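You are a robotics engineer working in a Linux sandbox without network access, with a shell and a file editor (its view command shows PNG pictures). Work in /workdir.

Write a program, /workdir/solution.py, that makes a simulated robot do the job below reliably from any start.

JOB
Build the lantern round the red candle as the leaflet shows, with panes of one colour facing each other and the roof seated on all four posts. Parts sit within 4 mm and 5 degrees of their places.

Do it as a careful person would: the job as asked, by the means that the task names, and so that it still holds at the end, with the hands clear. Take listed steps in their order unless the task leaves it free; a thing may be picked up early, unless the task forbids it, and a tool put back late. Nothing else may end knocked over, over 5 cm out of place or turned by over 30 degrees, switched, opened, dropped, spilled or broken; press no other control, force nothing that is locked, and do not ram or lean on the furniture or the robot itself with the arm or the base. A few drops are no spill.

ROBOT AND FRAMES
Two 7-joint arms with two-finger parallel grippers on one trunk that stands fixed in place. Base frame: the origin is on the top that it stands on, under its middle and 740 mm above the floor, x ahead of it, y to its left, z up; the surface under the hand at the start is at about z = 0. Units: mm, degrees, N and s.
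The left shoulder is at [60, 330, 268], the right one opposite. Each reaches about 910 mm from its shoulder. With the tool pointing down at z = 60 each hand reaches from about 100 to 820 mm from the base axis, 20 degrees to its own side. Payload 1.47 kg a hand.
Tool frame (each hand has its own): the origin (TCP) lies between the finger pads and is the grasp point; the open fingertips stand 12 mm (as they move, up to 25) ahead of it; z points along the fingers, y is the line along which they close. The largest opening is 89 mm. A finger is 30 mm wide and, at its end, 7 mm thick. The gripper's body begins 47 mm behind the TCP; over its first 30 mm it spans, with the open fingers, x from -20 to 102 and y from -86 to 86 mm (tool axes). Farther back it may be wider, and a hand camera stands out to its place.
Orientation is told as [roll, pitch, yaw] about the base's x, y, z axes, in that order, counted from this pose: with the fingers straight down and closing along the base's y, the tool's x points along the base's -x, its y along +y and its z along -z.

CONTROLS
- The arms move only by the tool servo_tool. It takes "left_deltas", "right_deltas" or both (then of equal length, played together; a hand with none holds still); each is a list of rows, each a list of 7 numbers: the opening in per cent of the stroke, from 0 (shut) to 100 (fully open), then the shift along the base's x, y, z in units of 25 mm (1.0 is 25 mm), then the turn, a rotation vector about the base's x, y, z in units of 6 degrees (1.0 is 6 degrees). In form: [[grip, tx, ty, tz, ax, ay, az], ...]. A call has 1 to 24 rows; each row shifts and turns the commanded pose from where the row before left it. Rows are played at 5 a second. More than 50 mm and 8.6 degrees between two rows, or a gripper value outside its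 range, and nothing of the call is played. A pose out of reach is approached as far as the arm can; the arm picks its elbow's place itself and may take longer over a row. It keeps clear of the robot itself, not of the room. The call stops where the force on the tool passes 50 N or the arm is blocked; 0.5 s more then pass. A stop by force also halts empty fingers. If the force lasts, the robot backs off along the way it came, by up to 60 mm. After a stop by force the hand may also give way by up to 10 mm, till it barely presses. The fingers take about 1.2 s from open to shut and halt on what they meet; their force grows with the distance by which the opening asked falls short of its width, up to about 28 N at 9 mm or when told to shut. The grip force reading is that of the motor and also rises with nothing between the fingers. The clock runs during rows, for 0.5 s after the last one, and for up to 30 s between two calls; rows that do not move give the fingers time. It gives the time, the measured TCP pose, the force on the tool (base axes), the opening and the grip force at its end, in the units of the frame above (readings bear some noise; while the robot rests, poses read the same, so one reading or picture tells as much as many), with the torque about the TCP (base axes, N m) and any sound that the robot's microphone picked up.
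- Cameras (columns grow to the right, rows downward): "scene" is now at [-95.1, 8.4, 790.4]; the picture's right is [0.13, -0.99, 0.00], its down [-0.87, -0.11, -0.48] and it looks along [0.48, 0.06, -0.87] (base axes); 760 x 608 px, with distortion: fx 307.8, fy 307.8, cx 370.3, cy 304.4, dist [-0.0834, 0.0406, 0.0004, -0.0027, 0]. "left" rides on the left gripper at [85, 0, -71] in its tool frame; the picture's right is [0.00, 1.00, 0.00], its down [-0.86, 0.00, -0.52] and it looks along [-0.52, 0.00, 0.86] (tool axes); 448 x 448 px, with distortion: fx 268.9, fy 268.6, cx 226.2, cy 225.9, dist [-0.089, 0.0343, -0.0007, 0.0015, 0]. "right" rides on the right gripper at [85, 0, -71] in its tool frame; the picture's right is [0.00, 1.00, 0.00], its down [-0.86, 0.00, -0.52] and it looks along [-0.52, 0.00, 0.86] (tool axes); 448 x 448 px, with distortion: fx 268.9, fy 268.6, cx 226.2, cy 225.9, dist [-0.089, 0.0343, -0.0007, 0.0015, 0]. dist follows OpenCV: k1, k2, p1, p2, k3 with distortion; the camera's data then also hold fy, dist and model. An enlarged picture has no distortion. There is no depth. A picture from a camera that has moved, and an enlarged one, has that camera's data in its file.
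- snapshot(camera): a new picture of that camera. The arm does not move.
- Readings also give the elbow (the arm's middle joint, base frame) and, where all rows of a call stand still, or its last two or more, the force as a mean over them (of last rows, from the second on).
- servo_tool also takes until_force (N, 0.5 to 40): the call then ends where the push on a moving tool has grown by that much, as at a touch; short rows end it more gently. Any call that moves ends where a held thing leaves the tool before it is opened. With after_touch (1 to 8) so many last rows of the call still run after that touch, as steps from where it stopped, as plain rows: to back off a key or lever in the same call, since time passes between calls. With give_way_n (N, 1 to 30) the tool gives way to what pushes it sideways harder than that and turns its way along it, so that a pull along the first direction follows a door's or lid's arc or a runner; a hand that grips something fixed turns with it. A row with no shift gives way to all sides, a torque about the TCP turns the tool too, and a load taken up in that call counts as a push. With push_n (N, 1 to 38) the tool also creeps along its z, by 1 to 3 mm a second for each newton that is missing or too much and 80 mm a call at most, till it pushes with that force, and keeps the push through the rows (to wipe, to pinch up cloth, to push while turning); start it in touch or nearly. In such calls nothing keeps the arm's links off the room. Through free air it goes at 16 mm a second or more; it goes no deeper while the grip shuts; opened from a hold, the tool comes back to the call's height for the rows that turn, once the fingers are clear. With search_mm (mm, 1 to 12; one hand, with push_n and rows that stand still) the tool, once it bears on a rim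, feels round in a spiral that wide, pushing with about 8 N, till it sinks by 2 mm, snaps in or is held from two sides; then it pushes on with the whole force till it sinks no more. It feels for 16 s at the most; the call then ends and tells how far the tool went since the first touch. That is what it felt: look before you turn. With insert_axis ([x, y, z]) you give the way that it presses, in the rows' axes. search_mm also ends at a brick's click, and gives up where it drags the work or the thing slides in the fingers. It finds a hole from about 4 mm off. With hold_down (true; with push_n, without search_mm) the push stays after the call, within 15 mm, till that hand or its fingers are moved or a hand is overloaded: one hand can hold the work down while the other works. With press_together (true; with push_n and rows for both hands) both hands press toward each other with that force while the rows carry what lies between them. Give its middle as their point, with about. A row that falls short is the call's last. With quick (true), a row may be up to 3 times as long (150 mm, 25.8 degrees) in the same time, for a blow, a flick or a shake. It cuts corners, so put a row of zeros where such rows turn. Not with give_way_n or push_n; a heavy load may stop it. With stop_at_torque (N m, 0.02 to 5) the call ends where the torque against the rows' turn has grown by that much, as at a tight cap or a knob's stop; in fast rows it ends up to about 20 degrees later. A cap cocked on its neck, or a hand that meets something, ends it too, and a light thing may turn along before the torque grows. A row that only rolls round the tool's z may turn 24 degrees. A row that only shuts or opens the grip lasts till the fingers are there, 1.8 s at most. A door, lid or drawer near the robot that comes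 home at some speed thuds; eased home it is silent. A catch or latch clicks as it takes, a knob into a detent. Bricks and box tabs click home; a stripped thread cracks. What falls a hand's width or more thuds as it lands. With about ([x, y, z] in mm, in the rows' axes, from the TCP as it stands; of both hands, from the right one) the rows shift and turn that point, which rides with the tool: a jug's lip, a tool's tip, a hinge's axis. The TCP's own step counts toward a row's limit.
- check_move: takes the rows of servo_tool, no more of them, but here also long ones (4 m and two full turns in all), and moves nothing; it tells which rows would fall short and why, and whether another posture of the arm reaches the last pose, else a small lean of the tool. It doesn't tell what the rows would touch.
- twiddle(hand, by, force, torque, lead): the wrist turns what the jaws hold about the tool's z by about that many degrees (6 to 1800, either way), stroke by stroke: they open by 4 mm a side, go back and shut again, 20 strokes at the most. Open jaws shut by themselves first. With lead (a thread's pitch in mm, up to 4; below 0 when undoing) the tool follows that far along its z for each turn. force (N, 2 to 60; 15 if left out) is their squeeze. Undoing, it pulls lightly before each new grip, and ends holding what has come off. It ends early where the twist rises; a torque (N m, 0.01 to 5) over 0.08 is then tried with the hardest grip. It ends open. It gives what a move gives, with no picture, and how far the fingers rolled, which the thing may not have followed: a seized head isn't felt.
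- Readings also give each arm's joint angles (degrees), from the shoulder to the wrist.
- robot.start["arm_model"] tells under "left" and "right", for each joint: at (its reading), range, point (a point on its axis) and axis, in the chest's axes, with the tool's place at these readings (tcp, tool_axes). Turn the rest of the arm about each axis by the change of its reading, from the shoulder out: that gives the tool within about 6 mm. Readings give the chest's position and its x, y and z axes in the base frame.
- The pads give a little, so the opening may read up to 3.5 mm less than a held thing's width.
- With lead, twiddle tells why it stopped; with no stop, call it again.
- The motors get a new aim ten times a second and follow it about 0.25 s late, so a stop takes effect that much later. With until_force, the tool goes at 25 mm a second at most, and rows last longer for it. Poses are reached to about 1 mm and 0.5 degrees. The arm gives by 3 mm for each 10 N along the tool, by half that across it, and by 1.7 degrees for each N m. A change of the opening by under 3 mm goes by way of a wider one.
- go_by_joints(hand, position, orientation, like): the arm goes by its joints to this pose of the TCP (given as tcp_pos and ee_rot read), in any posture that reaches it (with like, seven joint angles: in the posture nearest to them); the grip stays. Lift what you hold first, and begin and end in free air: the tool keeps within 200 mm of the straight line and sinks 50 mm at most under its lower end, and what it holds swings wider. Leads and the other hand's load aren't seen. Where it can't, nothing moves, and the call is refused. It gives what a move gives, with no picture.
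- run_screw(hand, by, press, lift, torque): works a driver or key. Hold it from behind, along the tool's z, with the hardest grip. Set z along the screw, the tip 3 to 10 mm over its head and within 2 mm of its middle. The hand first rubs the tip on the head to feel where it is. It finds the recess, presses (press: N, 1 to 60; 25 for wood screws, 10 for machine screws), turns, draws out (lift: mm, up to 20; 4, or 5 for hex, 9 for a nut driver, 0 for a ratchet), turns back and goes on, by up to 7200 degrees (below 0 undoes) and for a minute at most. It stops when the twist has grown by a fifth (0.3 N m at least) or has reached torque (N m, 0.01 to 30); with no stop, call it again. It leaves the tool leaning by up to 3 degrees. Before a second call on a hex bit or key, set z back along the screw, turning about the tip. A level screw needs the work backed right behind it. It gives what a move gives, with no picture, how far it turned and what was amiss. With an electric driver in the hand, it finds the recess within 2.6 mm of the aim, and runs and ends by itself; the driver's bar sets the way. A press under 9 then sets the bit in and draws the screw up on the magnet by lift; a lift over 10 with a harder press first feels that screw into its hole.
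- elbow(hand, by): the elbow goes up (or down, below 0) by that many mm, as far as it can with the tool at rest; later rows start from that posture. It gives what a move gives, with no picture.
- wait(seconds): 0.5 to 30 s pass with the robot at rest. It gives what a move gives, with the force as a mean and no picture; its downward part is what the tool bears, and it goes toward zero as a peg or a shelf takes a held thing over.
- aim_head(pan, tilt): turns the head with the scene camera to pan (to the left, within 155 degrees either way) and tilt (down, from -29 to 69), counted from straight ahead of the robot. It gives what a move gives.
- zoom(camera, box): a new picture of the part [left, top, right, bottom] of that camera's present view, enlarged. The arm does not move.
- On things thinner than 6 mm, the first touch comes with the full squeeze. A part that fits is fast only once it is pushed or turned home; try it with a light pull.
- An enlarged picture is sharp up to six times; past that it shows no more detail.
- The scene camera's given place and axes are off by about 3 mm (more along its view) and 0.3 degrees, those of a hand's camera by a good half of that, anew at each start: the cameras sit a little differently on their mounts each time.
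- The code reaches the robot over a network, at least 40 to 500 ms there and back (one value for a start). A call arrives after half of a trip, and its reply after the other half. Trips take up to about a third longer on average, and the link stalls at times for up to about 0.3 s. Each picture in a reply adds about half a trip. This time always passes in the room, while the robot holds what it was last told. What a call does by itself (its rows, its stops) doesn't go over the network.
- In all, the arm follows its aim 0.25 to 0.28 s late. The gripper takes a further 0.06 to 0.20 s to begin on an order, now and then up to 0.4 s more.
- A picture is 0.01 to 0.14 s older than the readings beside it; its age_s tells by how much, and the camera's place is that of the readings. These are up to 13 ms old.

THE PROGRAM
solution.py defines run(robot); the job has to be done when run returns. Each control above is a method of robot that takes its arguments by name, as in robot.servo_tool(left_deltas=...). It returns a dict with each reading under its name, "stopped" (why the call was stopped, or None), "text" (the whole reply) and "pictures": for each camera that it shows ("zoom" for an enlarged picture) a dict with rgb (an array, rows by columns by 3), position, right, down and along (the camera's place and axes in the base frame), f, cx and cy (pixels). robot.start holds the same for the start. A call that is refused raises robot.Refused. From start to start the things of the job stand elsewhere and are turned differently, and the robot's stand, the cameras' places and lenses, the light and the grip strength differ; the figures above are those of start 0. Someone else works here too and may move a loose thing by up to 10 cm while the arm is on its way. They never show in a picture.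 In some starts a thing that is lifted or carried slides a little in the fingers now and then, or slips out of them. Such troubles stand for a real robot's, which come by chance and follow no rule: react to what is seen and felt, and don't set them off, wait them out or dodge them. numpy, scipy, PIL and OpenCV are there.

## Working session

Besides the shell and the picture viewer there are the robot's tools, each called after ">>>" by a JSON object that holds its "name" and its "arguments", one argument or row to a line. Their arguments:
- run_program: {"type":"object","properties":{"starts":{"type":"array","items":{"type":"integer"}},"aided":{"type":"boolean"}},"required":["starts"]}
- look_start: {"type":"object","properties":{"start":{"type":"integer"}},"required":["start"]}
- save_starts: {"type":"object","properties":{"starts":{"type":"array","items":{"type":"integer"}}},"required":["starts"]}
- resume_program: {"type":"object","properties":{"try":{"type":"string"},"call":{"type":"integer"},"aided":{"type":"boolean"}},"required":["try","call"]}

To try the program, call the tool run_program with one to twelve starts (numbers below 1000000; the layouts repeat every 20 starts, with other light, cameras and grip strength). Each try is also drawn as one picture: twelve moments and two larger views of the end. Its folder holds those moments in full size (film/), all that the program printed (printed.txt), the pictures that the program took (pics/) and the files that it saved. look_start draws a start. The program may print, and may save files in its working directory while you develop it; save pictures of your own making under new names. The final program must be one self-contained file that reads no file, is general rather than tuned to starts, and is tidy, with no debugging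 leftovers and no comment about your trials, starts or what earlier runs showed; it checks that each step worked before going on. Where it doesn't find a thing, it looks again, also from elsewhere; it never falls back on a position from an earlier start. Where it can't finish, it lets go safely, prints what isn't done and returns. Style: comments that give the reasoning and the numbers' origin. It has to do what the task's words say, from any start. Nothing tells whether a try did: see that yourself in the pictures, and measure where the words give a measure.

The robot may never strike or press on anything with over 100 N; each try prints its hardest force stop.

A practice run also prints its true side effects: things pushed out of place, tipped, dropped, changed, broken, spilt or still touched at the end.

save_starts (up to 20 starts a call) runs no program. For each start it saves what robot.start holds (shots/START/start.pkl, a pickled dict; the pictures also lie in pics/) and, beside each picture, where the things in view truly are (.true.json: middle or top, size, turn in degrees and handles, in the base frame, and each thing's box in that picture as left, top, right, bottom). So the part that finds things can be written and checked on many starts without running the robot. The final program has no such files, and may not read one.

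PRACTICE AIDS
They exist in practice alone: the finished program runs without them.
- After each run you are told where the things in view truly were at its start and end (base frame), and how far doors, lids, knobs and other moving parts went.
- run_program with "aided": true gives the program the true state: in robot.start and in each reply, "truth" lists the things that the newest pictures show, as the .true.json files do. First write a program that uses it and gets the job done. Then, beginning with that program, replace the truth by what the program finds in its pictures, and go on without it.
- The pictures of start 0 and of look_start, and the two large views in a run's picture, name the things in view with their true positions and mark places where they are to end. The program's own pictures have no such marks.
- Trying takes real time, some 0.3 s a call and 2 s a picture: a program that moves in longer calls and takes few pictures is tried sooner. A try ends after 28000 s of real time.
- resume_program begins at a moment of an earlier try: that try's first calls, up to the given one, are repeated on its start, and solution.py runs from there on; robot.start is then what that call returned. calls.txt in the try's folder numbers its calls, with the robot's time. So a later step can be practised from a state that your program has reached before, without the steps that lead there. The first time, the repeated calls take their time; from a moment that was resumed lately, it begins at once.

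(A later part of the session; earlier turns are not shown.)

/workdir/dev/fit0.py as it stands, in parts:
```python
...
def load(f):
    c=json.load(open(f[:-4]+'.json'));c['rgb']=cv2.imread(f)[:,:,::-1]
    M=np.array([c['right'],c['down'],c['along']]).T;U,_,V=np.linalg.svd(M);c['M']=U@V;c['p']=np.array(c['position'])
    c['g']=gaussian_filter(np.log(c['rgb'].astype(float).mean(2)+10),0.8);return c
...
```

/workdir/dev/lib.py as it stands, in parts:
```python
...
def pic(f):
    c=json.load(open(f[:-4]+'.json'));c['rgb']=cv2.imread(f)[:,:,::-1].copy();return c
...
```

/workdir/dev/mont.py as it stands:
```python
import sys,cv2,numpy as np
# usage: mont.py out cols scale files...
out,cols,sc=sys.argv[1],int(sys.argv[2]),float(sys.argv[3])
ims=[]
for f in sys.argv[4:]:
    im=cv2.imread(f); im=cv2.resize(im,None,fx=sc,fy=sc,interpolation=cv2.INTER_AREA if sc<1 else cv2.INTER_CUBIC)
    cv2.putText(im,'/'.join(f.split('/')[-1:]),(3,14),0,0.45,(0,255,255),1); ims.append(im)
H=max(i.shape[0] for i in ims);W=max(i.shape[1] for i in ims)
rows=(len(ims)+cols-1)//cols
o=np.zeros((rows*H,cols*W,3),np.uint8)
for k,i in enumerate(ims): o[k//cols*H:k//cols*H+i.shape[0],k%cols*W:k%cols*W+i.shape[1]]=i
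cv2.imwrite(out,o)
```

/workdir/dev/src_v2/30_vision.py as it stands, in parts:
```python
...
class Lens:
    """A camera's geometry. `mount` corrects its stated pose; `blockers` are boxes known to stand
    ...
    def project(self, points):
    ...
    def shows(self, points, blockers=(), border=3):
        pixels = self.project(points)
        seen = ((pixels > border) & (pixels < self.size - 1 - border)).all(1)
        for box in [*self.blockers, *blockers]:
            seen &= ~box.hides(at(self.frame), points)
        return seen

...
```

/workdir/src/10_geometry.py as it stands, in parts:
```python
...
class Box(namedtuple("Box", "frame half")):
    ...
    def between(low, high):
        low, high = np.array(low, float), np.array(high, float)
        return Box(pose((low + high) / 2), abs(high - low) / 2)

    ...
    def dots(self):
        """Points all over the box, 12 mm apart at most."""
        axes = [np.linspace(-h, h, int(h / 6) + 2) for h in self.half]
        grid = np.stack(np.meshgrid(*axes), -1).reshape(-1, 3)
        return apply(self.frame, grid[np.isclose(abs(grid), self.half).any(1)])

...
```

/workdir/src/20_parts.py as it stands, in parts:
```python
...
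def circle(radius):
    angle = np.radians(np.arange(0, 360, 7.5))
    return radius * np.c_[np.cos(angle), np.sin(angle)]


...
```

```bash
cd /workdir; cat src/60_build.py
```

```text
# ----------------------------------------------------------------------------------------------
# The job.
# ----------------------------------------------------------------------------------------------

# How each part is taken: the TCP's depth below its top, the opening before, the width between the
# pads, and the hand's turns against it. Each is as deep as the things around it allow.
Grasp = namedtuple("Grasp", "depth opening width yaws")
GRASPS = {CANDLE: Grasp(8, 74, 50, range(0, 360, 20)), POST: Grasp(16, 38, 18, range(0, 360, 90)),
          PANE: Grasp(6, 22, 3, (0, 180)), ROOF: Grasp(-0.5, 52, 28, range(0, 360, 90))}

# How it is put in: the height of the rim that it has to pass, an offset at which it is sure to
# land on that rim, and its play to either side.
Entry = namedtuple("Entry", "rim aside play")
ENTRIES = {CANDLE: Entry(FOOT_TOP, 9 * X, (0.9, 0.9)), POST: Entry(FOOT_TOP, 12 * X, (0.7, 0.7)),
           PANE: Entry(POST_TOP, -5 * Y, (1.4, 0.6)), ROOF: Entry(POST_TOP, 7 * X, (1.2, 1.2))}


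class Search:
    """Where a hole may be, given the touches that missed it. Offsets are along the hole's sides;
    `play` is the room to either side."""

    def __init__(self, play):
        self.play = np.array(play, float)
        self.grid = np.moveaxis(np.mgrid[-4:4.01:0.1, -4:4.01:0.1], 0, -1)
        # Sightings are good to half a millimetre as a rule, now and then to one or two.
        self.belief = sum(share / s ** 2 * np.exp(-0.5 * (norm(self.grid) / s) ** 2)
                          for share, s in ((0.7, 0.45), (0.3, 1.2)))

    def goes_in(self, offset, blur):
        return (0.5 + 0.5 * np.tanh((self.play - abs(self.grid - offset)) / blur)).prod(-1)

    def missed(self, offset):
        self.belief *= 1 - 0.9 * self.goes_in(offset, 0.2)

    def best(self):
        kernel = self.goes_in(np.zeros(2), 0.45)
        chance = cv2.filter2D(self.belief, -1, kernel, borderType=cv2.BORDER_CONSTANT)
        return self.grid.reshape(-1, 2)[chance.argmax()]


class Builder(Bench):

    # -- what comes next

    def next_part(self):
        return next((key[0] for key in PLACES if key not in self.placed), None)

    def next_colour(self):
        return "amber" if list(self.colours.values()).count("amber") < 2 else "frosted"

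    def targets(self, shape):
        """The places that the next part may go to, as (key, pose), in all the turns that fit."""
        keys = [key for key in PLACES if key[0] is shape and key not in self.placed]
        if shape is PANE:
            keys = [(PANE, (side + 2) % 4) for (_, side), colour in self.colours.items()
                    if colour == self.next_colour()] or keys
        period = {CANDLE: 45, POST: 360}.get(shape, shape.period)
        return [(key, self.place(key) @ pose(yaw=yaw))
                for key in keys for yaw in range(0, 360, period)]

    # -- taking

    def crowding(self, hand, opening, own):
        """How badly a hand at a pose stands to the things around the part at `own`."""
        points = np.vstack([apply(T, shape.samples[:, :3]) for shape, T in self.things()
                            if norm(at(T) - at(own)) > 12])
        boxes = hand_boxes(opening) + HAND_BODY + [HAND_CAMERA]
        room = min(box.moved(hand).distance(points).min() for box in boxes)
        # The leaflet leans back behind the parts, so the camera had best not reach out there.
        beyond = HAND_CAMERA.moved(hand).corners()[:, 0].max() - own[0, 3] - 0.5 * own[2, 3] - 40
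        return 20 * max(0, 18 - room) + max(0, beyond) * (own[0, 3] > 0)

    def plan(self, shape, source):
        """The arm and the stop for taking a part, such that it can go on to a place."""
        grasp = GRASPS[shape]
        options = []
        for yaw in grasp.yaws:
            hand = pose([0, 0, -grasp.depth], yaw)
            crowding = self.crowding(source @ hand, grasp.opening, source)
            for arm, (_, target) in itertools.product(self.arms, self.targets(shape)):
                for pick, drop in itertools.product(arm.windings(source @ hand),
                                                    arm.windings(target @ hand)):
                    cost = crowding + arm.strain(pick) + arm.strain(drop, pick.yaw)
                    options.append((cost + 25 * (arm not in self.busy), arm, pick, drop))
        options.sort(key=lambda option: option[0])
        height = CLEAR + LENGTH[shape] - grasp.depth
        # The mast turns with the head; where it is in the way, it can be turned aside.
        toward = np.degrees(np.arctan2(source[1, 3], source[0, 3]))
        for pan in (self.pan, np.clip(toward - 50, -150, 150), np.clip(toward + 50, -150, 150)):
            if pan != self.pan:
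                self.aim_head(pan)
            for arm in sorted(self.arms, key=lambda a: a is not options[0][1]):
                self.use(arm)
                for _, _, pick, drop in [o for o in options if o[1] is arm][:8]:
                    if arm.route((pick, self.cruise(arm)), (drop, height)):
                        if arm.calibrated or self.calibrate(arm):
                            return arm, pick
        raise Trouble(f"no arm can bring the {NAMES[shape]} to its place")

    def take(self, shape, source, sight):
        """Grips a part that stands at `source`. `sight` looks at it from where an arm's hand is
        and gives its pose."""
        grasp = GRASPS[shape]
        arm, stop = self.plan(shape, source)
        arm.opening = grasp.opening
        arm.travel(Stop(shifted(stop.pose, Z * (grasp.depth + 75)), stop.yaw), self.cruise(arm))
        part = sight(arm)
        twist = 0 if shape is CANDLE else wrap(yaw_of(part) - stop.yaw, 90)
        arm.move(pose(at(part) + 36 * Z, stop.yaw + twist), stride=15)
        part = sight(arm)
        goal = at(part) - Z * grasp.depth
        if arm.feel_to(goal + Z * 6, force=4, stride=4):
            raise Trouble(f"the fingers met something on the way to the {NAMES[shape]}")
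        arm.feel_to(goal, force=4, stride=3)
        if shape not in RACKS:
            part = sight(arm)
        arm.grip(0)
        if not max(grasp.width - 3.5, 1.2) < arm.width < grasp.width + 1.5:
            width = arm.width
            arm.grip(grasp.opening)
            raise Trouble(f"the fingers closed to {width} mm, not on the {NAMES[shape]}")
        # The pads centre the part and square it, but leave it as it stood along them.
        hold = inv(arm.pose) @ part
        square = round(yaw_of(hold) / 90) * 90 if shape in RACKS else yaw_of(hold)
        arm.shape, arm.held_width = shape, arm.width
        arm.hold = pose(at(hold) * [1, 0, 1], square)
        self.where.pop(shape, None)
        arm.shift_to(at(arm.pose) + Z * 32, stride=5)

    def fetch_loose(self, shape):
        self.take(shape, self.locate(shape), lambda arm: self.refresh(arm, shape, 5))

    def fetch_post(self):
        self.locate(POST_RACK)
        for slot in sorted(range(4), key=lambda slot: slot not in self.stock[POST]):
            arm = self.watch(self.in_rack(POST, slot), 260, 45)
            self.refresh(arm, POST_RACK, 5)
            source = self.sight_post(arm, self.in_rack(POST, slot), 2)
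            if source is not None:
                break
        else:
            raise Trouble("no post to be made out in its block")

        def sight(arm):
            seen = self.sight_post(arm, source, 2.5)
            if seen is None or abs(wrap(yaw_of(seen) - yaw_of(source))) > 20:
                raise Moved(POST_RACK)
            return seen

        self.take(POST, upright(source), sight)
        self.stock[POST] = [s for s in self.stock[POST] if s != slot]

    def fetch_pane(self):
        rack = self.locate(PANE_RACK)
        arm = self.watch(rack, 200, 15, yaws=yaw_of(rack) + np.array([-90, 90]))
        self.refresh(arm, PANE_RACK, 5)
        colours = self.read_panes(arm)
        self.stock[PANE] = list(colours)
        slot = next((slot for slot in colours if colours[slot] == self.next_colour()), None)
        if slot is None:
            raise Trouble(f"no {self.next_colour()} pane to be made out in its block")
        self.take(PANE, self.in_rack(PANE, slot),
                  lambda arm: self.refresh(arm, PANE_RACK) @ SLOTS[PANE][slot])
        self.stock[PANE].remove(slot)

    # -- putting in

    def bring(self, arm):
        """Carries the held part over a place that the arm can reach. Gives the place's key."""
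        self.locate(FOOT)
        self.use(arm)
        height = self.cruise(arm)
        grip = inv(upright(arm.hold))
        options = [(key, stop) for key, target in self.targets(arm.shape)
                   for stop in arm.windings(target @ grip)]
        for key, stop in sorted(options, key=lambda option: arm.strain(option[1], arm.yaw)):
            stops = arm.route((stop, height))
            if stops:
                arm.move(*stops[:-1])
                self.refresh(arm, FOOT)
                return key
        raise Trouble(f"the {arm.side} arm can't bring the {NAMES[arm.shape]} to its place")

    def feel_rim(self, arm, goal, rim, aside):
        """Touches the rim beside its place with the held part, and stops just over the place. The
        camera looks along the part and can't tell well how far it has slid; the touch can."""
        def hand_for(offset, gap):
            across = apply(goal, offset) - arm.tip()
            return at(arm.pose) + [*across[:2], rim + gap - arm.shape.corners(arm.part())[:, 2].min()]

        arm.shift_to(hand_for(aside, 28))
        if not arm.feel_to(hand_for(aside, -12), force=2.5, stride=1.7):
            raise Trouble(f"the {NAMES[arm.shape]} met nothing where it should have")
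        arm.hold = shifted(arm.hold, Z * (hand_for(aside, 0)[2] - arm.pose[2, 3]))
        arm.move(shifted(arm.pose, Z * 7), shifted(arm.pose, hand_for(0 * X, 7) - at(arm.pose)),
                 stride=SLOW)

    def check_hold(self, arm):
        """Measures how the part sits in the fingers now. Gives the pictures."""
        shape, part = arm.shape, arm.part()
        end = -LENGTH[shape]
        spots = {POST: [([-22, -18, 12], [22, 18, -35]), ([-25, -25, end + 35], [25, 25, end - 15])],
                 PANE: [([-52, -9, 6], [52, 9, -25]), ([-50, -9, end + 30], [-32, 9, end - 12])]}
        views = [arm.look(apply(arm.pose, Box.between(*spot).corners() + at(arm.hold)))
                 for spot in spots.get(shape, [])] or [arm.look(around(shape, part, 10))]
        # A part can slide and swing between the pads, but hardly across them. Its height is
        # known by touch, unless it is wide and touched with one corner.
        axes = abs(arm.hold[:3, :3].T)
        spread = np.r_[axes @ [1.5, 0.8, 1.0 if shape in (PANE, ROOF) else 0.1],
                       axes @ [0.5, 1.5, {ROOF: 3, CANDLE: 0}.get(shape, 0.3)]]
        best = Fit(part, 0.3, 0, None)
        for swing, along in itertools.product((0, -4, 4, -8, 8), (0, -4, 4)):
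            found = fit(shape, arm.pose @ step([along, 0, 0, 0, swing, 0]) @ arm.hold, views, spread)
            if found.support > best.support + 0.05:
                best = found
            if best.support > 0.7:
                break
        arm.hold = inv(arm.pose) @ best.pose
        return views

    def align(self, arm, goal):
        """Turns the hand till the part is turned as `goal`, and there."""
        for _ in range(4):
            if norm(unstep(inv(arm.part()) @ goal)[3:]) < 0.4:
                break
            arm.move(goal @ inv(arm.hold), stride=SLOW)

    def enter(self, arm, tip, hole, play, forces=(2.5, 8), depth=4.0):
        """Gets the point `tip` of the held part `depth` mm into the hole at the pose `hole`. The
        arm scatters as much as the fit has play. A firmer push gets a near miss over the edge;
        else the part is lifted and tried again, where the misses so far point to."""
        search = Search(play)

        def hand_for(offset, z):
            return at(arm.pose) + apply(hole, [*offset, z]) - apply(arm.part(), tip)

        for _ in range(8):
            offset = search.best()
            arm.shift_to(hand_for(offset, 2.5), stride=3)
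            for force in forces:
                arm.feel_to(hand_for(offset, -depth - 0.3 * force), force=force, stride=1)
                reached = apply(inv(hole) @ arm.part(), tip)
                if reached[2] < 1 - depth:
                    return True
                if reached[2] > 2:
                    return False
            search.missed(reached[:2])
            arm.shift_to(arm.aim + Z * 3, stride=3)
        return False

    def thread(self, arm, key):
        """Starts the candle, a post or the roof into its place. Gives that place, or None."""
        shape, goal = arm.shape, self.place(key)
        if shape is ROOF:
            middle = np.mean([at(self.placed[POST, corner]) for corner in range(4)], 0)
            goal = goal @ pose(middle * [1, 1, 0])
        if shape is not POST:
            goal = nearest_alike(goal, arm.part(), shape.period)
        entry = ENTRIES[shape]
        hole = at_height(goal, entry.rim)
        self.align(arm, shifted(hole, Z * (LENGTH[shape] + 7)))
        return goal if self.enter(arm, -LENGTH[shape] * Z, hole, entry.play) else None

    def thread_pane(self, arm, key):
        """Gets both lower corners of the held pane into their grooves. It is held aslant, so that
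        one corner enters first; that post then gives way, which makes room for the other."""
        ends = [apply(self.measure_post(arm, key[1]), GROOVE_FLOOR * X),
                apply(self.measure_post(arm, (key[1] + 1) % 4), GROOVE_FLOOR * Y)]
        if (ends[1] - ends[0]) @ arm.part()[:3, 0] < 0:
            ends.reverse()
        along = ends[1] - ends[0]
        yaw = np.degrees(np.arctan2(along[1], along[0]))
        holes = [pose([*end[:2], POST_TOP], yaw) @ pose(x * X) for end, x in zip(ends, (1.6, -1.8))]
        tips = [np.array([x * PANE_WIDTH / 2, 0, -PANE_HEIGHT]) for x in (-1, 1)]
        self.align(arm, holes[0] @ pose(7 * Z) @ turn(Y, -5) @ pose(-tips[0]))
        # A firm push on one corner would twist the pane in the fingers.
        if not all(self.enter(arm, tip, hole, ENTRIES[PANE].play, forces=(1.8,))
                   for tip, hole in zip(tips, holes)):
            return None
        goal = at_height(pose((ends[0] + ends[1]) / 2, yaw), FOOT_TOP + PANE_HEIGHT)
        self.align(arm, at_height(goal, POST_TOP - 12 + PANE_HEIGHT))
        return goal

    def set_down(self, arm, goal):
        """Lowers a part that has entered its place till it stands. False if it sticks."""
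        def hand_for(z):
            return at(arm.pose) + apply(goal, Z * (z - LENGTH[arm.shape])) - arm.tip()

        for force in (4, 7, 10):
            if arm.pose[2, 3] > hand_for(12)[2]:
                arm.feel_to(hand_for(8), force=force + 1, stride=4)
            touched = arm.feel_to(hand_for(-2 - 0.3 * force), force=force, stride=1)
            high = arm.pose[2, 3] - hand_for(0)[2]
            if high < 2:
                return True
            arm.shift_to(hand_for(high + 2), stride=2)
        return False

    def let_go(self, arm):
        grasp = GRASPS[arm.shape]
        arm.grip(grasp.opening)
        arm.shift_to(arm.aim + Z * (grasp.depth + 45), stride=10)

    def install(self, arm):
        """Puts the held part into the lantern."""
        shape = arm.shape
        entry = ENTRIES[shape]
        key = self.bring(arm)
        for _ in range(3):
            self.feel_rim(arm, self.place(key), entry.rim, entry.aside)
            self.refresh(arm, FOOT, 2, self.check_hold(arm))
            goal = self.thread_pane(arm, key) if shape is PANE else self.thread(arm, key)
            if goal is not None and self.set_down(arm, goal):
                self.let_go(arm)
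                if shape is PANE:
                    self.colours[key] = self.next_colour()
                self.placed[key] = PLACES[key]
                self.verify(arm, key)
                return
            arm.shift_to(at(arm.pose) + Z * (entry.rim + 20 - arm.tip()[2]), stride=SLOW)
        raise Trouble(f"the {NAMES[shape]} doesn't go into its place")

    def verify(self, arm, key):
        shape = key[0]
        view = arm.look(around(shape, self.place(key), 8))
        blockers = self.built(but=key) + FOOT.placed(self.foot, -0.5)
        found = fit(shape, self.place(key), [view], (1, 1, 1, 0.5, 0.5, shape is not CANDLE), blockers)

    # -- the whole job

    def survey(self):
        self.locate(FOOT)
        for shape in (CANDLE, POST_RACK, PANE_RACK, ROOF):
            if shape not in self.where:
                self.recognise(shape, self.overview, self.scene)
        for arm in self.arms[::-1]:
            if not arm.calibrated:
                self.calibrate(arm)

    def inspect(self):
        arm = self.watch(self.locate(FOOT), 270, 10, yaws=yaw_of(self.foot) + np.arange(0, 360, 90))
        self.refresh(arm, FOOT)
        for corner in range(4):
            self.measure_post(arm, corner)

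    def advance(self):
        """Does the next step."""
        holder = next((arm for arm in self.arms if arm.shape), None)
        shape = self.next_part()
        if not any(arm.calibrated for arm in self.arms):
            self.survey()
        elif holder:
            self.install(holder)
        elif shape is POST:
            self.fetch_post()
        elif shape is PANE:
            self.fetch_pane()
        else:
            if shape is ROOF:
                self.inspect()
            self.fetch_loose(shape)

    def back_off(self):
        """Straight up, out of whatever the hands are in."""
        for arm in self.busy:
            if arm.pose[2, 3] < self.cruise(arm):
                arm.shift_to(at(at_height(arm.pose, self.cruise(arm))), stride=10)

    def build(self):
        troubles = 0
        while self.next_part() and troubles < 10:
            try:
                self.advance()
            except Trouble as trouble:
                print(f"Trouble: {trouble}.")
                troubles += 1
                if isinstance(trouble, Moved):
                    self.stale.add(trouble.shape)
                self.back_off()
                if isinstance(trouble, Slipped):
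                    next(self.lookouts())(around(FOOT, self.foot, 300))
        for arm in list(self.busy):
            self.park(arm)


def run(robot):
    Builder(robot).build()
```

```bash
cd /workdir; cat dev/hooks.py dev/build.sh dev/ed.py dev/lib.py dev/kin.py; ls; ls shots | head -30; ls runs* 2>/dev/null | tail -30
```

```text
# ======== dev hooks ========
import traceback as _tb, sys as _sys, pickle as _pk
np.set_printoptions(precision=2, suppress=True, linewidth=200)
_G = {'t': 0, 'n': 0, 'truth': None}
def _log(*a): print('[%3d %5.0f]' % (_G['n'], _G['t']), *a)
class _Spy:
    def __init__(s, r): s.r = r; s.start = r.start; s.Refused = r.Refused
    def __getattr__(s, name):
        f = getattr(s.r, name)
        def g(**k):
            r = f(**k); _G['n'] += 1; _G['t'] = r.get('t', _G['t']); _G['truth'] = r.get('truth')
            for p in r.get('pictures', {}).values(): _G['p'] = _G.get('p', 0) + 1; p['index'] = _G['p']
            if name == 'check_move' and 'fall short' in r['text']: _log('  chk', r['text'][:170].replace('hand would fall short', '').replace('(1 is at the shoulder)', ''))
            if r.get('stopped') and 'as much as was asked' not in r['stopped']: _log('STOP', r['stopped'][:120])
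            if name == 'servo_tool': _G['text'] = r['text']
            for l in r.get('text', '').split('\n'):
                if 'sound' in l or 'heard' in l or 'thud' in l: _log('SOUND', l)
            return r
        return g
_fit0 = fit
_FITS = []
_vi = View.__init__
def _view_init(s, picture, mount=np.eye(4), blockers=(), white=None):
    _vi(s, picture, mount, blockers, white); s.rec = (picture.get('index'), mount, [tuple(b) for b in blockers], s.white)
View.__init__ = _view_init
_NM = {**NAMES}
def fit(shape, guess, views, spread, blockers=()):
    r = _fit0(shape, guess, views, spread, blockers)
    who = _sys._getframe(1).f_code.co_name
    _FITS.append((_G['n'], who, _NM.get(shape), guess, [v.rec for v in views], spread, [tuple(b) for b in blockers], tuple(r)))
    _log('  fit', who, _NM.get(shape, '?'), 's%.2f n%d' % (r.support, r.count), 'd', unstep(inv(guess) @ r.pose), 'at', at(r.pose).round(1), '%.1f' % yaw_of(r.pose))
    try:
        ims = []
        for v in views:
            im = np.ascontiguousarray(v.rgb.clip(0, 255).astype(np.uint8)[:, :, ::-1]); e = Edges(shape, r.pose, v, blockers, np.zeros(6))
            if e.count:
                off, _, cl = e.nearest(1.2)
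                for p, o, c, s in zip(e.pixel, off, cl, e.scale):
                    cv2.circle(im, tuple(int(round(x)) for x in p), 1, (0, 255, 0) if abs(o) < .7 + .12 * s and c > .25 else (255, 0, 255), -1)
            ims.append(cv2.resize(im, (448 * im.shape[1] // im.shape[0], 448)))
        _G['k'] = _G.get('k', 0) + 1
        cv2.imwrite('fit_%03d_%03d_%s_%s.jpg' % (_G['n'], _G['k'], who, _NM.get(shape, 'x').replace(' ', '')), np.hstack(ims), [cv2.IMWRITE_JPEG_QUALITY, 80])
    except Exception: _tb.print_exc()
    return r
_cal0 = calibrate
def calibrate(s, f):
    r = _cal0(s, f); _log('CAL', len(s), unstep(r[0]), at(r[1]), '%.2f misfit %.1f' % (yaw_of(r[1]), r[2])); return r
_miss0 = Search.missed
def _missed(s, o): _log('  miss', o, 'z %.2f' % _sys._getframe(1).f_locals['reached'][2], 'aim', _sys._getframe(1).f_locals['offset']); _miss0(s, o)
Search.missed = _missed
def _wrap(cls, name, after=None):
    if not hasattr(cls, name): return
    f = getattr(cls, name)
    def g(s, *a, **k):
        if after is None: _log('>>', name, *[x for x in a if isinstance(x, (str, int, list))])
        r = f(s, *a, **k)
        if after: after(s, r, *a, **k)
        return r
    setattr(cls, name, g)
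for _n in ('fetch_loose','fetch_post','fetch_pane','install','aim_head','recover','inspect','stand_up','back_off'): _wrap(Builder, _n)
_wrap(Builder, 'enter', lambda s, r, arm, tip, hole, *a, **k: _log('  enter', r, apply(inv(hole) @ arm.part(), tip), 'F', arm.force))
_wrap(Builder, 'check_hold', lambda s, r, arm, *a, **k: _log('  hold', unstep(arm.hold @ pose(yaw=-90 * round(yaw_of(arm.hold) / 90))), 'w', arm.width))
_wrap(Builder, 'plan', lambda s, r, *a, **k: _log('  plan', r[0].side, at(r[1].pose).round(), round(r[1].yaw)))
_wrap(Builder, 'read_panes', lambda s, r, *a, **k: _log('  panes', r))
_wrap(Builder, 'set_down', lambda s, r, arm, goal, **k: _log('  set_down', r, apply(inv(goal), arm.tip()) + Z * LENGTH[arm.shape], 'F', arm.force))
_wrap(Builder, 'feel_rim', lambda s, r, arm, *a, **k: _log('  felt', at(arm.hold)))
_mv = Arm.move
def _move(s, *g, **k):
    try: return _mv(s, *g, **k)
    except Slipped: _log('  SLIP at', at(s.pose), 'w', s.width); raise
    except Trouble:
        last = g[-1].pose if isinstance(g[-1], Stop) else g[-1]
        _log('  SHORT', at(s.pose), at(last), repr(_G['text'][:900])); raise
Arm.move = _move
_lg = Builder.let_go
def _letgo(s, arm, *a, **k):
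    if arm.shape: _log('  let go', _NM[arm.shape], 'top at', at(arm.part()), 'on foot', at(inv(s.foot) @ arm.part()), 'tilt %.1f' % tilt_of(arm.part()), 'F', arm.force)
    return _lg(s, arm, *a, **k)
Builder.let_go = _letgo
_run0 = run
def run(robot):
    import io, contextlib
    buf = io.StringIO()
    try:
        with contextlib.redirect_stdout(buf):
            try: _run0(_Spy(robot))
            except Exception: print(_tb.format_exc()[-900:])
            _log('END')
    finally:
        _pk.dump(_FITS, open('fits.pkl', 'wb'))
        open('log.txt', 'w').write(buf.getvalue())
        L = buf.getvalue().split('\n')
        print('\n'.join([l[:150] for l in L if not l.startswith('[') or any(w in l for w in ('SOUND', 'END'))][-6:]))
#!/bin/bash
cd /workdir; cat src/[0-9]*.py > solution.py
if [ "$1" = dev ]; then cat dev/hooks.py >> solution.py; fi
if [ -n "$2" ]; then cat $2 >> solution.py; fi
python3 -m py_compile solution.py && wc -l solution.py
def sub(f,a,b,n=1):
    f={'G':'src/10_geometry.py','P':'src/20_parts.py','V':'src/30_vision.py','A':'src/40_arm.py','N':'src/50_bench.py','B':'src/60_build.py','H':'dev/hooks.py'}.get(f,f)
    f='/workdir/'+f
    s=open(f).read(); assert s.count(a)>=1,(f,a); assert n==0 or s.count(a)==1,('many',f,a); open(f,'w').write(s.replace(a,b))
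def between(f,a,b,new):
    """replace from the start of a up to the start of b"""
    f={'G':'src/10_geometry.py','P':'src/20_parts.py','V':'src/30_vision.py','A':'src/40_arm.py','N':'src/50_bench.py','B':'src/60_build.py','H':'dev/hooks.py'}.get(f,f)
    f='/workdir/'+f
    s=open(f).read(); i=s.index(a); j=s.index(b,i+len(a)) if b else len(s); open(f,'w').write(s[:i]+new+s[j:])
import glob,json,pickle,cv2,numpy as np,sys
np.set_printoptions(precision=2,suppress=True,linewidth=170)
src=''.join(open(f).read() for f in sorted(glob.glob('/workdir/src/[1-9]*.py')))
open('/workdir/dev/_all.py','w').write(src)
sys.path.insert(0,'/workdir/dev')
from _all import *
import _all as S
def pic(f):
    c=json.load(open(f[:-4]+'.json'));c['rgb']=cv2.imread(f)[:,:,::-1].copy();return c
def draw(view,shape,T,blockers=(),im=None,k=2):
    if im is None: im=cv2.resize(view.rgb.clip(0,255).astype(np.uint8)[:,:,::-1],None,fx=k,fy=k,interpolation=cv2.INTER_CUBIC)
    e=Edges(shape,T,view,blockers,np.zeros(6))
    if e.count:
        off,_,cl=e.nearest(1.2)
        for p,o,c,s in zip(e.pixel,off,cl,e.scale):
            cv2.circle(im,tuple(int(round(x)) for x in ((p+.5)*k-.5)),1,(0,255,0) if abs(o)<.7+.12*s and c>.25 else (255,0,255),-1)
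    return im
SH={v:k for k,v in NAMES.items()}
def fits(run):
    R='/workdir/runs/'+run+'/'
    files=[f for f in sorted(glob.glob(R+'pics/*.png'),key=lambda f:int(f.split('/')[-1].split('_')[0])) if not f.split('/')[-1].startswith('000_')]
    for n,who,name,guess,recs,spread,bl,res in pickle.load(open(R+'fits.pkl','rb')):
        mk=lambda recs=recs:[View(pic(files[i-1]),m,[Box(*b) for b in own],w) for i,m,own,w in recs]
        yield dict(n=n,who=who,name=name,shape=SH.get(name),guess=guess,views=mk,spread=spread,bl=[Box(*b) for b in bl],res=Fit(*res))
import pickle,numpy as np
from scipy.spatial.transform import Rotation as R
from scipy.optimize import least_squares
np.set_printoptions(precision=1,suppress=True,linewidth=170)
M=pickle.load(open('/workdir/shots/0/start.pkl','rb'))['arm_model']
def fk(side,q):
    m=M[side]; T=np.eye(4); pts=[]
    for a,p,ax,qq in zip(m['at'],m['point'],m['axis'],q):
        pts.append(T[:3,:3]@p+T[:3,3]+[0,0,268])
        S=np.eye(4); S[:3,:3]=R.from_rotvec(np.array(ax)/np.linalg.norm(ax)*(qq-a),degrees=True).as_matrix(); S[:3,3]=p-S[:3,:3]@p; T=T@S
    return T[:3,:3]@m['tcp']+T[:3,3]+[0,0,268], T[:3,:3]@np.array(m['tool_axes']).T, pts
if __name__=='__main__':
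    print(*fk('right',[0]*7),sep='\n')
    # planar posture: min radius by height, tool down
    for z in (60,100,150,200,250,300,350,400,450):
        out=[]
        for r in range(60,400,10):
            f=lambda x:np.r_[(fk('right',[0,x[0],0,x[1],0,x[2],0])[0]-[60+r,-330,z]),100*(fk('right',[0,x[0],0,x[1],0,x[2],0])[1][:,2]-[0,0,-1])]
            s=least_squares(f,[-30,140,60],bounds=([-116,-3,-95],[118,181,178]))
            if s.cost<1: out.append((r,s.x))
            if len(out)>0: break
        print(z,out)
__pycache__
dev
pics
runs
shots
solution.py
src
start0
0
1
10
11
12
13
14
15
16
17
18
19
2
3
4
5
6
7
8
9
012_start11
012_start3
013_start11
014_start1
014_start11
014_start3
014_start6
014_start7
014_start8
015_start10
015_start2
015_start3
015_start6
015_start7
015_start9
016_start2
016_start6
016_start9
017_start0
017_start1
017_start12
017_start14
017_start15
017_start17
017_start18
017_start19
017_start3
017_start4
017_start5
017_start7
```

View /workdir/start0/pics/000_scene.png

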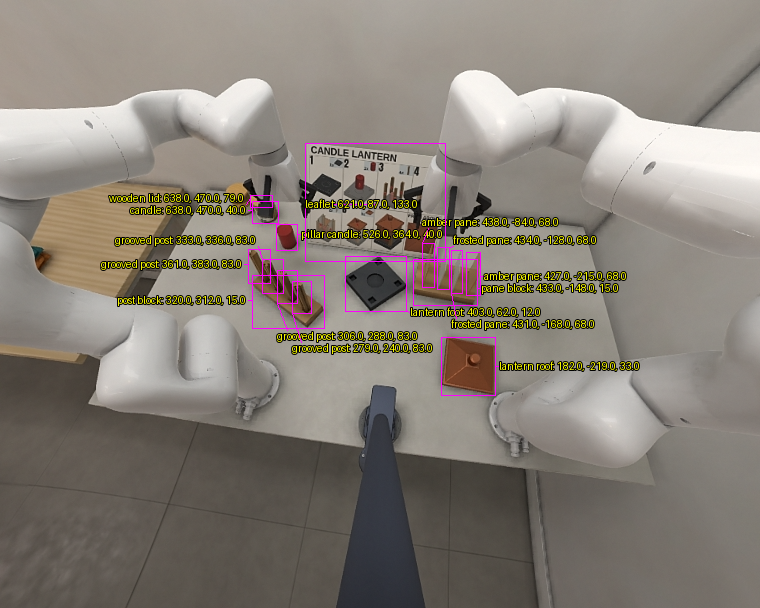

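```bash
cd /workdir; python3 - <<'E'
import json,glob
for s in range(20):
    f=glob.glob(f'shots/{s}/pics/*scene*.true.json')[0]
    d=json.load(open(f))
    if s==0: print(str(d)[:900])
    items=d if isinstance(d,list) else d.get('things',d)
    out=[]
    for t in items:
        n=t['name']
        if 'post' in n and 'block' not in n: continue
        if 'pane' in n and 'block' not in n: continue
        p=t.get('middle') or t.get('top')
        out.append('%s %d,%d/%s'%(n.replace('lantern ','').replace('pillar ','P')[:7],p[0],p[1],round(t.get('turn',t.get('turn_deg',0)) or 0)))
    print(s,' | '.join(out))
E
```

```text
{'time_s': 0.0, 'things': [{'name': 'lantern foot', 'centre': [403.0, 62.0, 12.0], 'size': [132.0, 132.0, 24.0], 'yaw': 44.0, 'tilt': 0, 'foot_top_z': [0.0, 24.0], 'box': [345, 256, 406, 311]}, {'name': 'pillar candle', 'centre': [526.0, 364.0, 40.0], 'size': [50.0, 50.0, 79.0], 'yaw': -100.0, 'tilt': 0, 'foot_top_z': [0.0, 79.0], 'box': [276, 224, 297, 250]}, {'name': 'grooved post', 'centre': [361.0, 383.0, 83.0], 'size': [18.0, 18.0, 150.0], 'yaw': 60.0, 'tilt': 0, 'foot_top_z': [8.0, 158.0], 'box': [248, 249, 270, 283]}, {'name': 'grooved post', 'centre': [333.0, 336.0, 83.0], 'size': [18.0, 18.0, 150.0], 'yaw': 150.0, 'tilt': 0, 'foot_top_z': [8.0, 158.0], 'box': [262, 259, 283, 293]}, {'name': 'grooved post', 'centre': [306.0, 288.0, 83.0], 'size': [18.0, 18.0, 150.0], 'yaw': -30.0, 'tilt': 0, 'foot_top_z': [8.0, 158.0], 'box': [277, 270, 297, 303]}, {'name': 'grooved post', 'centrTraceback (most recent call last):
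  File "<stdin>", line 13, in <module>
TypeError: 'NoneType' object is not subscriptable
```

```bash
cd /workdir; ls runs/017_start15 | head -8; ls runs/017_start15/film; tail -30 runs/017_start15/log.txt | cut -c1-170; cat runs/017_start15/printed.txt | head -20
```

```text
calls.txt
film
film.png
fit_006_001_recognise_foot.jpg
fit_007_002_recognise_candle.jpg
fit_008_003_recognise_postblock.jpg
fit_009_004_recognise_paneblock.jpg
fit_010_005_recognise_roof.jpg
00_0s.png
01_23s.png
02_39s.png
03_64s.png
04_92s.png
05_119s.png
06_144s.png
07_182s.png
08_227s.png
09_284s.png
10_342s.png
11_408s.png
[290   397]   panes {1: 'frosted', 2: 'frosted'}
Trouble: no amber pane to be made out in its block.
[290   397] >> back_off
[291   398] >> fetch_pane
[294   400]   fit refresh pane block s0.81 n164 d [ 0.23  0.15  0.   -0.    0.   -0.04] at [ 440.5 -147.1   -0. ] 105.2
[295   400]   fit <genexpr> pane s0.26 n119 d [ 0.77 -0.47 -0.05 -0.18 -0.1  -0.33] at [ 458.  -214.2  127.9] -165.1
[295   400]   fit <genexpr> pane s0.29 n119 d [ 0.84 -0.1   0.02  0.07  0.03 -0.2 ] at [ 456.  -207.2  128. ] -165.0
[295   400]   fit <genexpr> pane s0.21 n111 d [ 1.6  -0.48  0.01 -0.19 -0.14  0.18] at [ 445.6 -171.9  128. ] -164.6
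[295   400]   fit <genexpr> pane s0.92 n117 d [ 0.18 -0.23  0.02  0.01 -0.04  0.14] at [ 445.1 -164.5  127.9] -164.6
[295   400]   fit <genexpr> pane s0.54 n112 d [-1.01 -1.19  0.03  0.13 -0.05  0.04] at [ 436.4 -128.1  128. ] -164.7
[295   400]   fit <genexpr> pane s0.35 n111 d [ 1.6   0.84 -0.02  0.09 -0.09 -0.32] at [ 432.4 -123.4  127.9] -165.1
[295   400]   fit <genexpr> pane s0.04 n119 d [-1.09 -0.06  0.   -0.01  0.11  0.17] at [425.2 -86.7 127.9] -164.6
[295   400]   fit <genexpr> pane s0.04 n119 d [-0.96 -0.12 -0.01 -0.07  0.12  0.  ] at [423.1 -79.4 127.9] -164.8
[295   400]   panes {1: 'frosted', 2: 'frosted'}
Trouble: no amber pane to be made out in its block.
[295   400] >> back_off
[296   402] >> fetch_pane
[299   403]   fit refresh pane block s0.80 n164 d [ 0.01 -0.19  0.   -0.    0.    0.03] at [ 440.7 -147.    -0. ] 105.2
[300   403]   fit <genexpr> pane s0.25 n119 d [ 0.71 -0.54 -0.07 -0.18 -0.08 -0.33] at [ 458.2 -214.   127.9] -165.1
[300   403]   fit <genexpr> pane s0.27 n119 d [ 0.69 -0.41 -0.01  0.07  0.07 -0.15] at [ 456.3 -206.8  127.9] -164.9
[300   403]   fit <genexpr> pane s0.18 n111 d [ 1.69 -0.53  0.   -0.19 -0.15  0.12] at [ 445.7 -171.9  128. ] -164.6
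[300   403]   fit <genexpr> pane s0.88 n116 d [ 0.01 -0.39 -0.01  0.04 -0.06  0.21] at [ 445.4 -164.2  127.9] -164.5
[300   403]   fit <genexpr> pane s0.53 n114 d [-0.74 -1.28  0.03  0.1  -0.01  0.03] at [ 436.3 -128.   128. ] -164.7
[300   403]   fit <genexpr> pane s0.36 n111 d [ 0.96  0.79 -0.02  0.03  0.01 -0.33] at [ 433.2 -123.1  127.9] -165.1
[300   403]   fit <genexpr> pane s0.05 n119 d [-0.98 -0.04  0.   -0.02  0.17  0.19] at [425.3 -86.7 127.9] -164.6
[300   403]   fit <genexpr> pane s0.06 n119 d [-0.89 -0.06 -0.01 -0.05  0.09 -0.01] at [423.2 -79.4 127.9] -164.8
[300   403]   panes {1: 'frosted', 2: 'frosted'}
Trouble: no amber pane to be made out in its block.
[300   403] >> back_off
[303   408] END
Trouble: no amber pane to be made out in its block.
Trouble: no amber pane to be made out in its block.
Trouble: no amber pane to be made out in its block.
Trouble: no amber pane to be made out in its block.
[303   408] END
```

```bash
cd /workdir; python3 - <<'E'
import json,glob
for s in range(20):
    seen={}
    for f in glob.glob(f'shots/{s}/pics/*.true.json'):
        for t in json.load(open(f))['things']:
            n=t['name']
            if n=='grooved post' or n.endswith('pane'): continue
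            p=t.get('centre') or t.get('top')
            seen[(n,round(p[0]),round(p[1]))]=t.get('yaw')
    sh={'lantern foot':'FOOT','pillar candle':'CAND','post block':'POST','pane block':'PANE','lantern roof':'ROOF','leaflet':'leaf'}
    o=sorted(seen,key=lambda k:list(sh).index(k[0]) if k[0] in sh else 9)
    print(s,' '.join('%s %d,%d%s'%(sh.get(k[0],k[0][:4]),k[1],k[2],'/%d'%seen[k] if k[0] in ('post block','pane block','leaflet') else '') for k in o if 'lid' not in k[0]))
E
```

```text
0 FOOT 403,62 CAND 526,364 POST 320,312/-120 PANE 433,-148/-95 ROOF 182,-219 leaf 621,87/-92 cand 638,470
1 FOOT 238,-70 CAND 258,91 POST 424,226/-85 PANE 436,-328/-85 ROOF 213,-287 leaf 623,-19/-93
2 FOOT 429,8 CAND 250,-118 POST 358,308/-82 PANE 457,-231/-85 ROOF 256,90 leaf 637,0/-90 cand 638,420
3 FOOT 413,142 CAND 266,159 POST 388,387/-71 PANE 451,-173/-91 ROOF 194,5 leaf 632,111/-90
4 FOOT 403,-181 CAND 142,-218 POST 350,105/-104 PANE 403,-420/-94 leaf 614,-184/-92 cand 638,220
5 FOOT 348,14 CAND 257,243 POST 394,222/-53 PANE 454,-269/-90 ROOF 163,-101 leaf 626,-14/-90
6 FOOT 357,42 CAND 191,126 POST 397,278/-71 PANE 388,-286/-89 ROOF 211,-219 leaf 609,55/-91
7 FOOT 220,72 CAND 205,274 POST 344,302/-64 PANE 323,-179/-102 ROOF 147,-194 leaf 537,50/-90 cand 538,470
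8 FOOT 427,41 CAND 375,-97 POST 453,297/-103 PANE 437,-281/-89 ROOF 172,-175 leaf 637,0/-90 cand 638,420
9 FOOT 339,34 CAND 100,93 POST 294,288/-92 PANE 375,-210/-89 ROOF 179,-187 leaf 555,-19/-93 cand 588,420
10 FOOT 287,91 CAND 427,141 POST 435,391/-116 PANE 463,-38/-87 ROOF 296,-135 leaf 637,100/-90 cand 638,520
11 FOOT 342,32 CAND 210,29 POST 405,289/-109 PANE 459,-242/-93 ROOF 196,-191 leaf 601,82/-91 cand 638,420
12 FOOT 410,-47 CAND 194,17 POST 406,214/-118 PANE 398,-276/-84 ROOF 222,-151 leaf 627,48/-88
13 FOOT 302,-29 CAND 100,126 POST 365,210/-88 PANE 412,-273/-92 ROOF 210,-238 leaf 587,-50/-90 cand 588,370
14 FOOT 163,2 CAND 401,13 POST 340,277/-68 PANE 419,-251/-89 ROOF 242,-211 leaf 587,0/-90
15 FOOT 179,23 CAND 421,13 POST 312,222/-89 PANE 440,-149/-75 ROOF 228,-324 leaf 634,83/-90 cand 638,420
16 FOOT 315,70 CAND 98,210 POST 335,350/-84 PANE 449,-177/-89 ROOF 251,-230 leaf 558,182/-86 cand 638,520
17 FOOT 81,148 CAND 238,-108 POST 289,83/-57 PANE 387,-178/-67 ROOF 279,-397 leaf 587,-50/-90
18 FOOT 293,38 CAND 433,-2 POST 299,272/-66 PANE 404,-245/-101 ROOF 210,-228 leaf 587,0/-90
19 FOOT 224,42 CAND -65,79 POST 206,263/-84 PANE 251,-269/-90 ROOF 24,-168 leaf 431,22/-89 cand 438,420
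```

```bash
cd /workdir; python3 dev/mont.py /tmp/m.png 2 1 runs/017_start14/film/03*.png runs/017_start17/film/05*.png runs/017_start19/film/05*.png runs/017_start19/film/11*.png; python3 -c "
import cv2;print(cv2.imread('/tmp/m.png').shape)"
```

```text
(800, 1280, 3)
```

View /tmp/m.png

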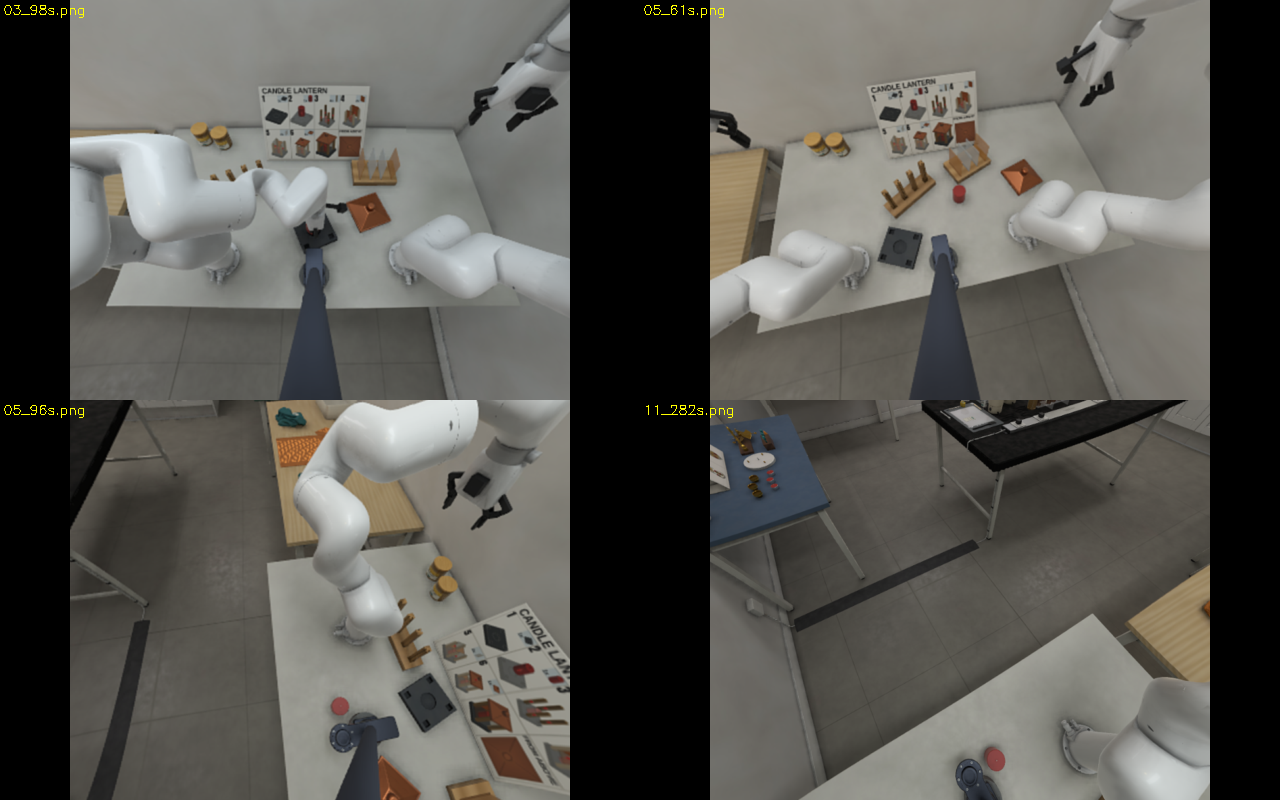

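```bash
cd /workdir; cat > /tmp/mast.py <<'E'
from lib import *
ims=[]
for s in range(20):
    for side in ('left','right'):
        f=f'/workdir/shots/{s}/pics/000_{side}.png'
        try: p=pic(f)
        except Exception as e: continue
        v=Lens(p)
        if v.shows(np.array([[0,0,0.],[0,0,150]])).all(): ims.append((f,p))
for r in ('017_start14','017_start17','017_start19'):
    for f in sorted(glob.glob(f'/workdir/runs/{r}/pics/*.png')):
        p=pic(f); v=Lens(p)
        if p['rgb'].shape[0]==448 and v.shows(np.array([[0,0,0.],[0,0,100]])).all(): ims.append((f,p))
print([(f[-30:],np.round(p['position'])) for f,p in ims][:20])
out=[]
for f,p in ims[:6]:
    v=Lens(p); im=p['rgb'][:,:,::-1].copy()
    for q in v.project(Box.between([-30,-30,0],[45,30,300]).dots()[::3]): cv2.circle(im,tuple(int(x) for x in q),0,(0,255,0),-1)
    out.append(cv2.resize(im,(448,448)))
while len(out)<6: out.append(out[0]*0)
cv2.imwrite('/tmp/m.png',np.vstack([np.hstack(out[:3]),np.hstack(out[3:])]))
E
cd dev; PYTHONPATH=. python3 /tmp/mast.py
```

```text
Traceback (most recent call last):
  File "/tmp/mast.py", line 1, in <module>
    from lib import *
  File "/workdir/dev/lib.py", line 1, in <module>
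    import glob,json,pickle,cv2,numpy as np,sys
ModuleNotFoundError: No module named 'cv2'
```

View /tmp/m.png

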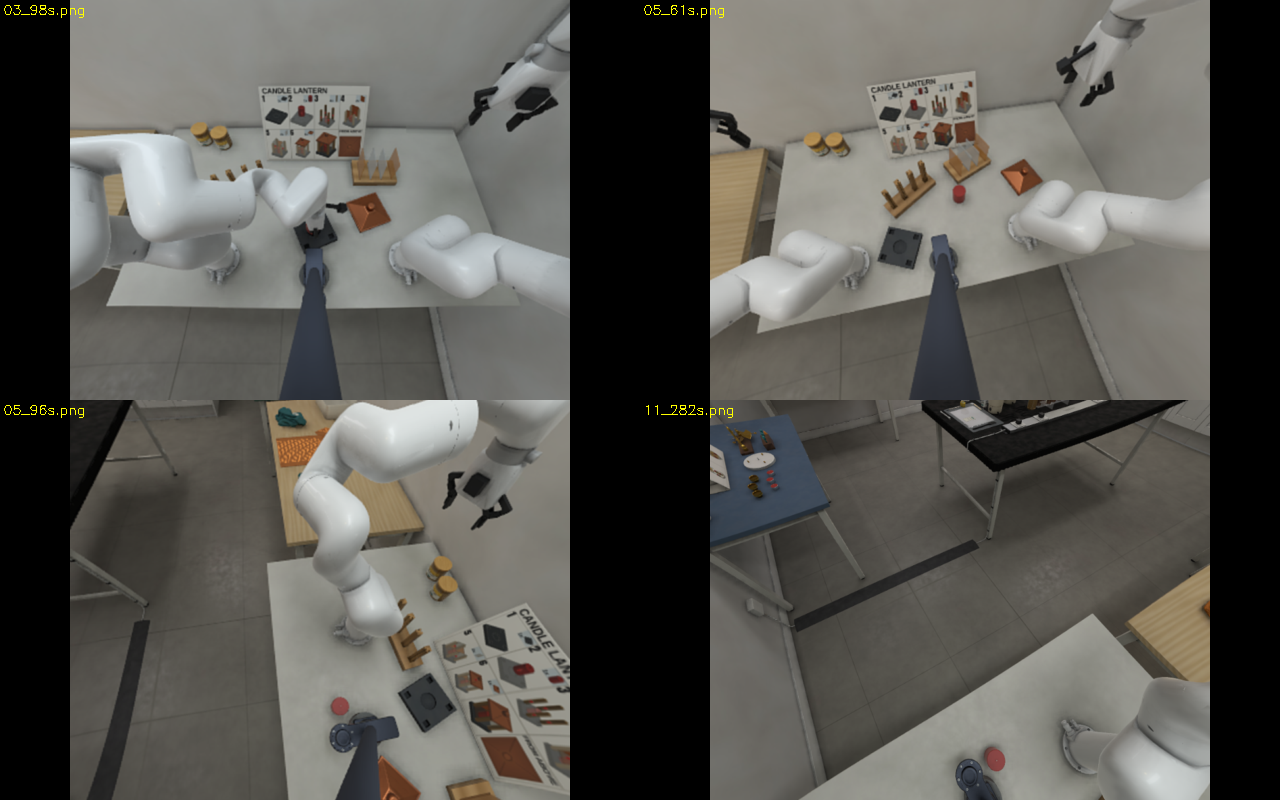

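```bash
cd /workdir/dev; cp /tmp/mast.py t_mast.py; python3 t_mast.py
```

```text
[('017_start17/pics/017_right.png', array([ 15., 199., 372.])), ('/017_start17/pics/039_left.png', array([  0., 173., 371.])), ('017_start17/pics/069_right.png', array([ 16., 197., 370.])), ('017_start17/pics/091_right.png', array([122., 192., 280.])), ('017_start17/pics/106_right.png', array([121., 191., 281.])), ('017_start17/pics/124_right.png', array([120., 191., 279.])), ('017_start17/pics/142_right.png', array([122., 191., 281.])), ('017_start17/pics/157_right.png', array([122., 190., 280.])), ('017_start17/pics/172_right.png', array([121., 191., 282.])), ('017_start17/pics/187_right.png', array([121., 191., 281.])), ('017_start17/pics/202_right.png', array([121., 190., 281.])), ('017_start17/pics/217_right.png', array([122., 190., 282.]))]
```

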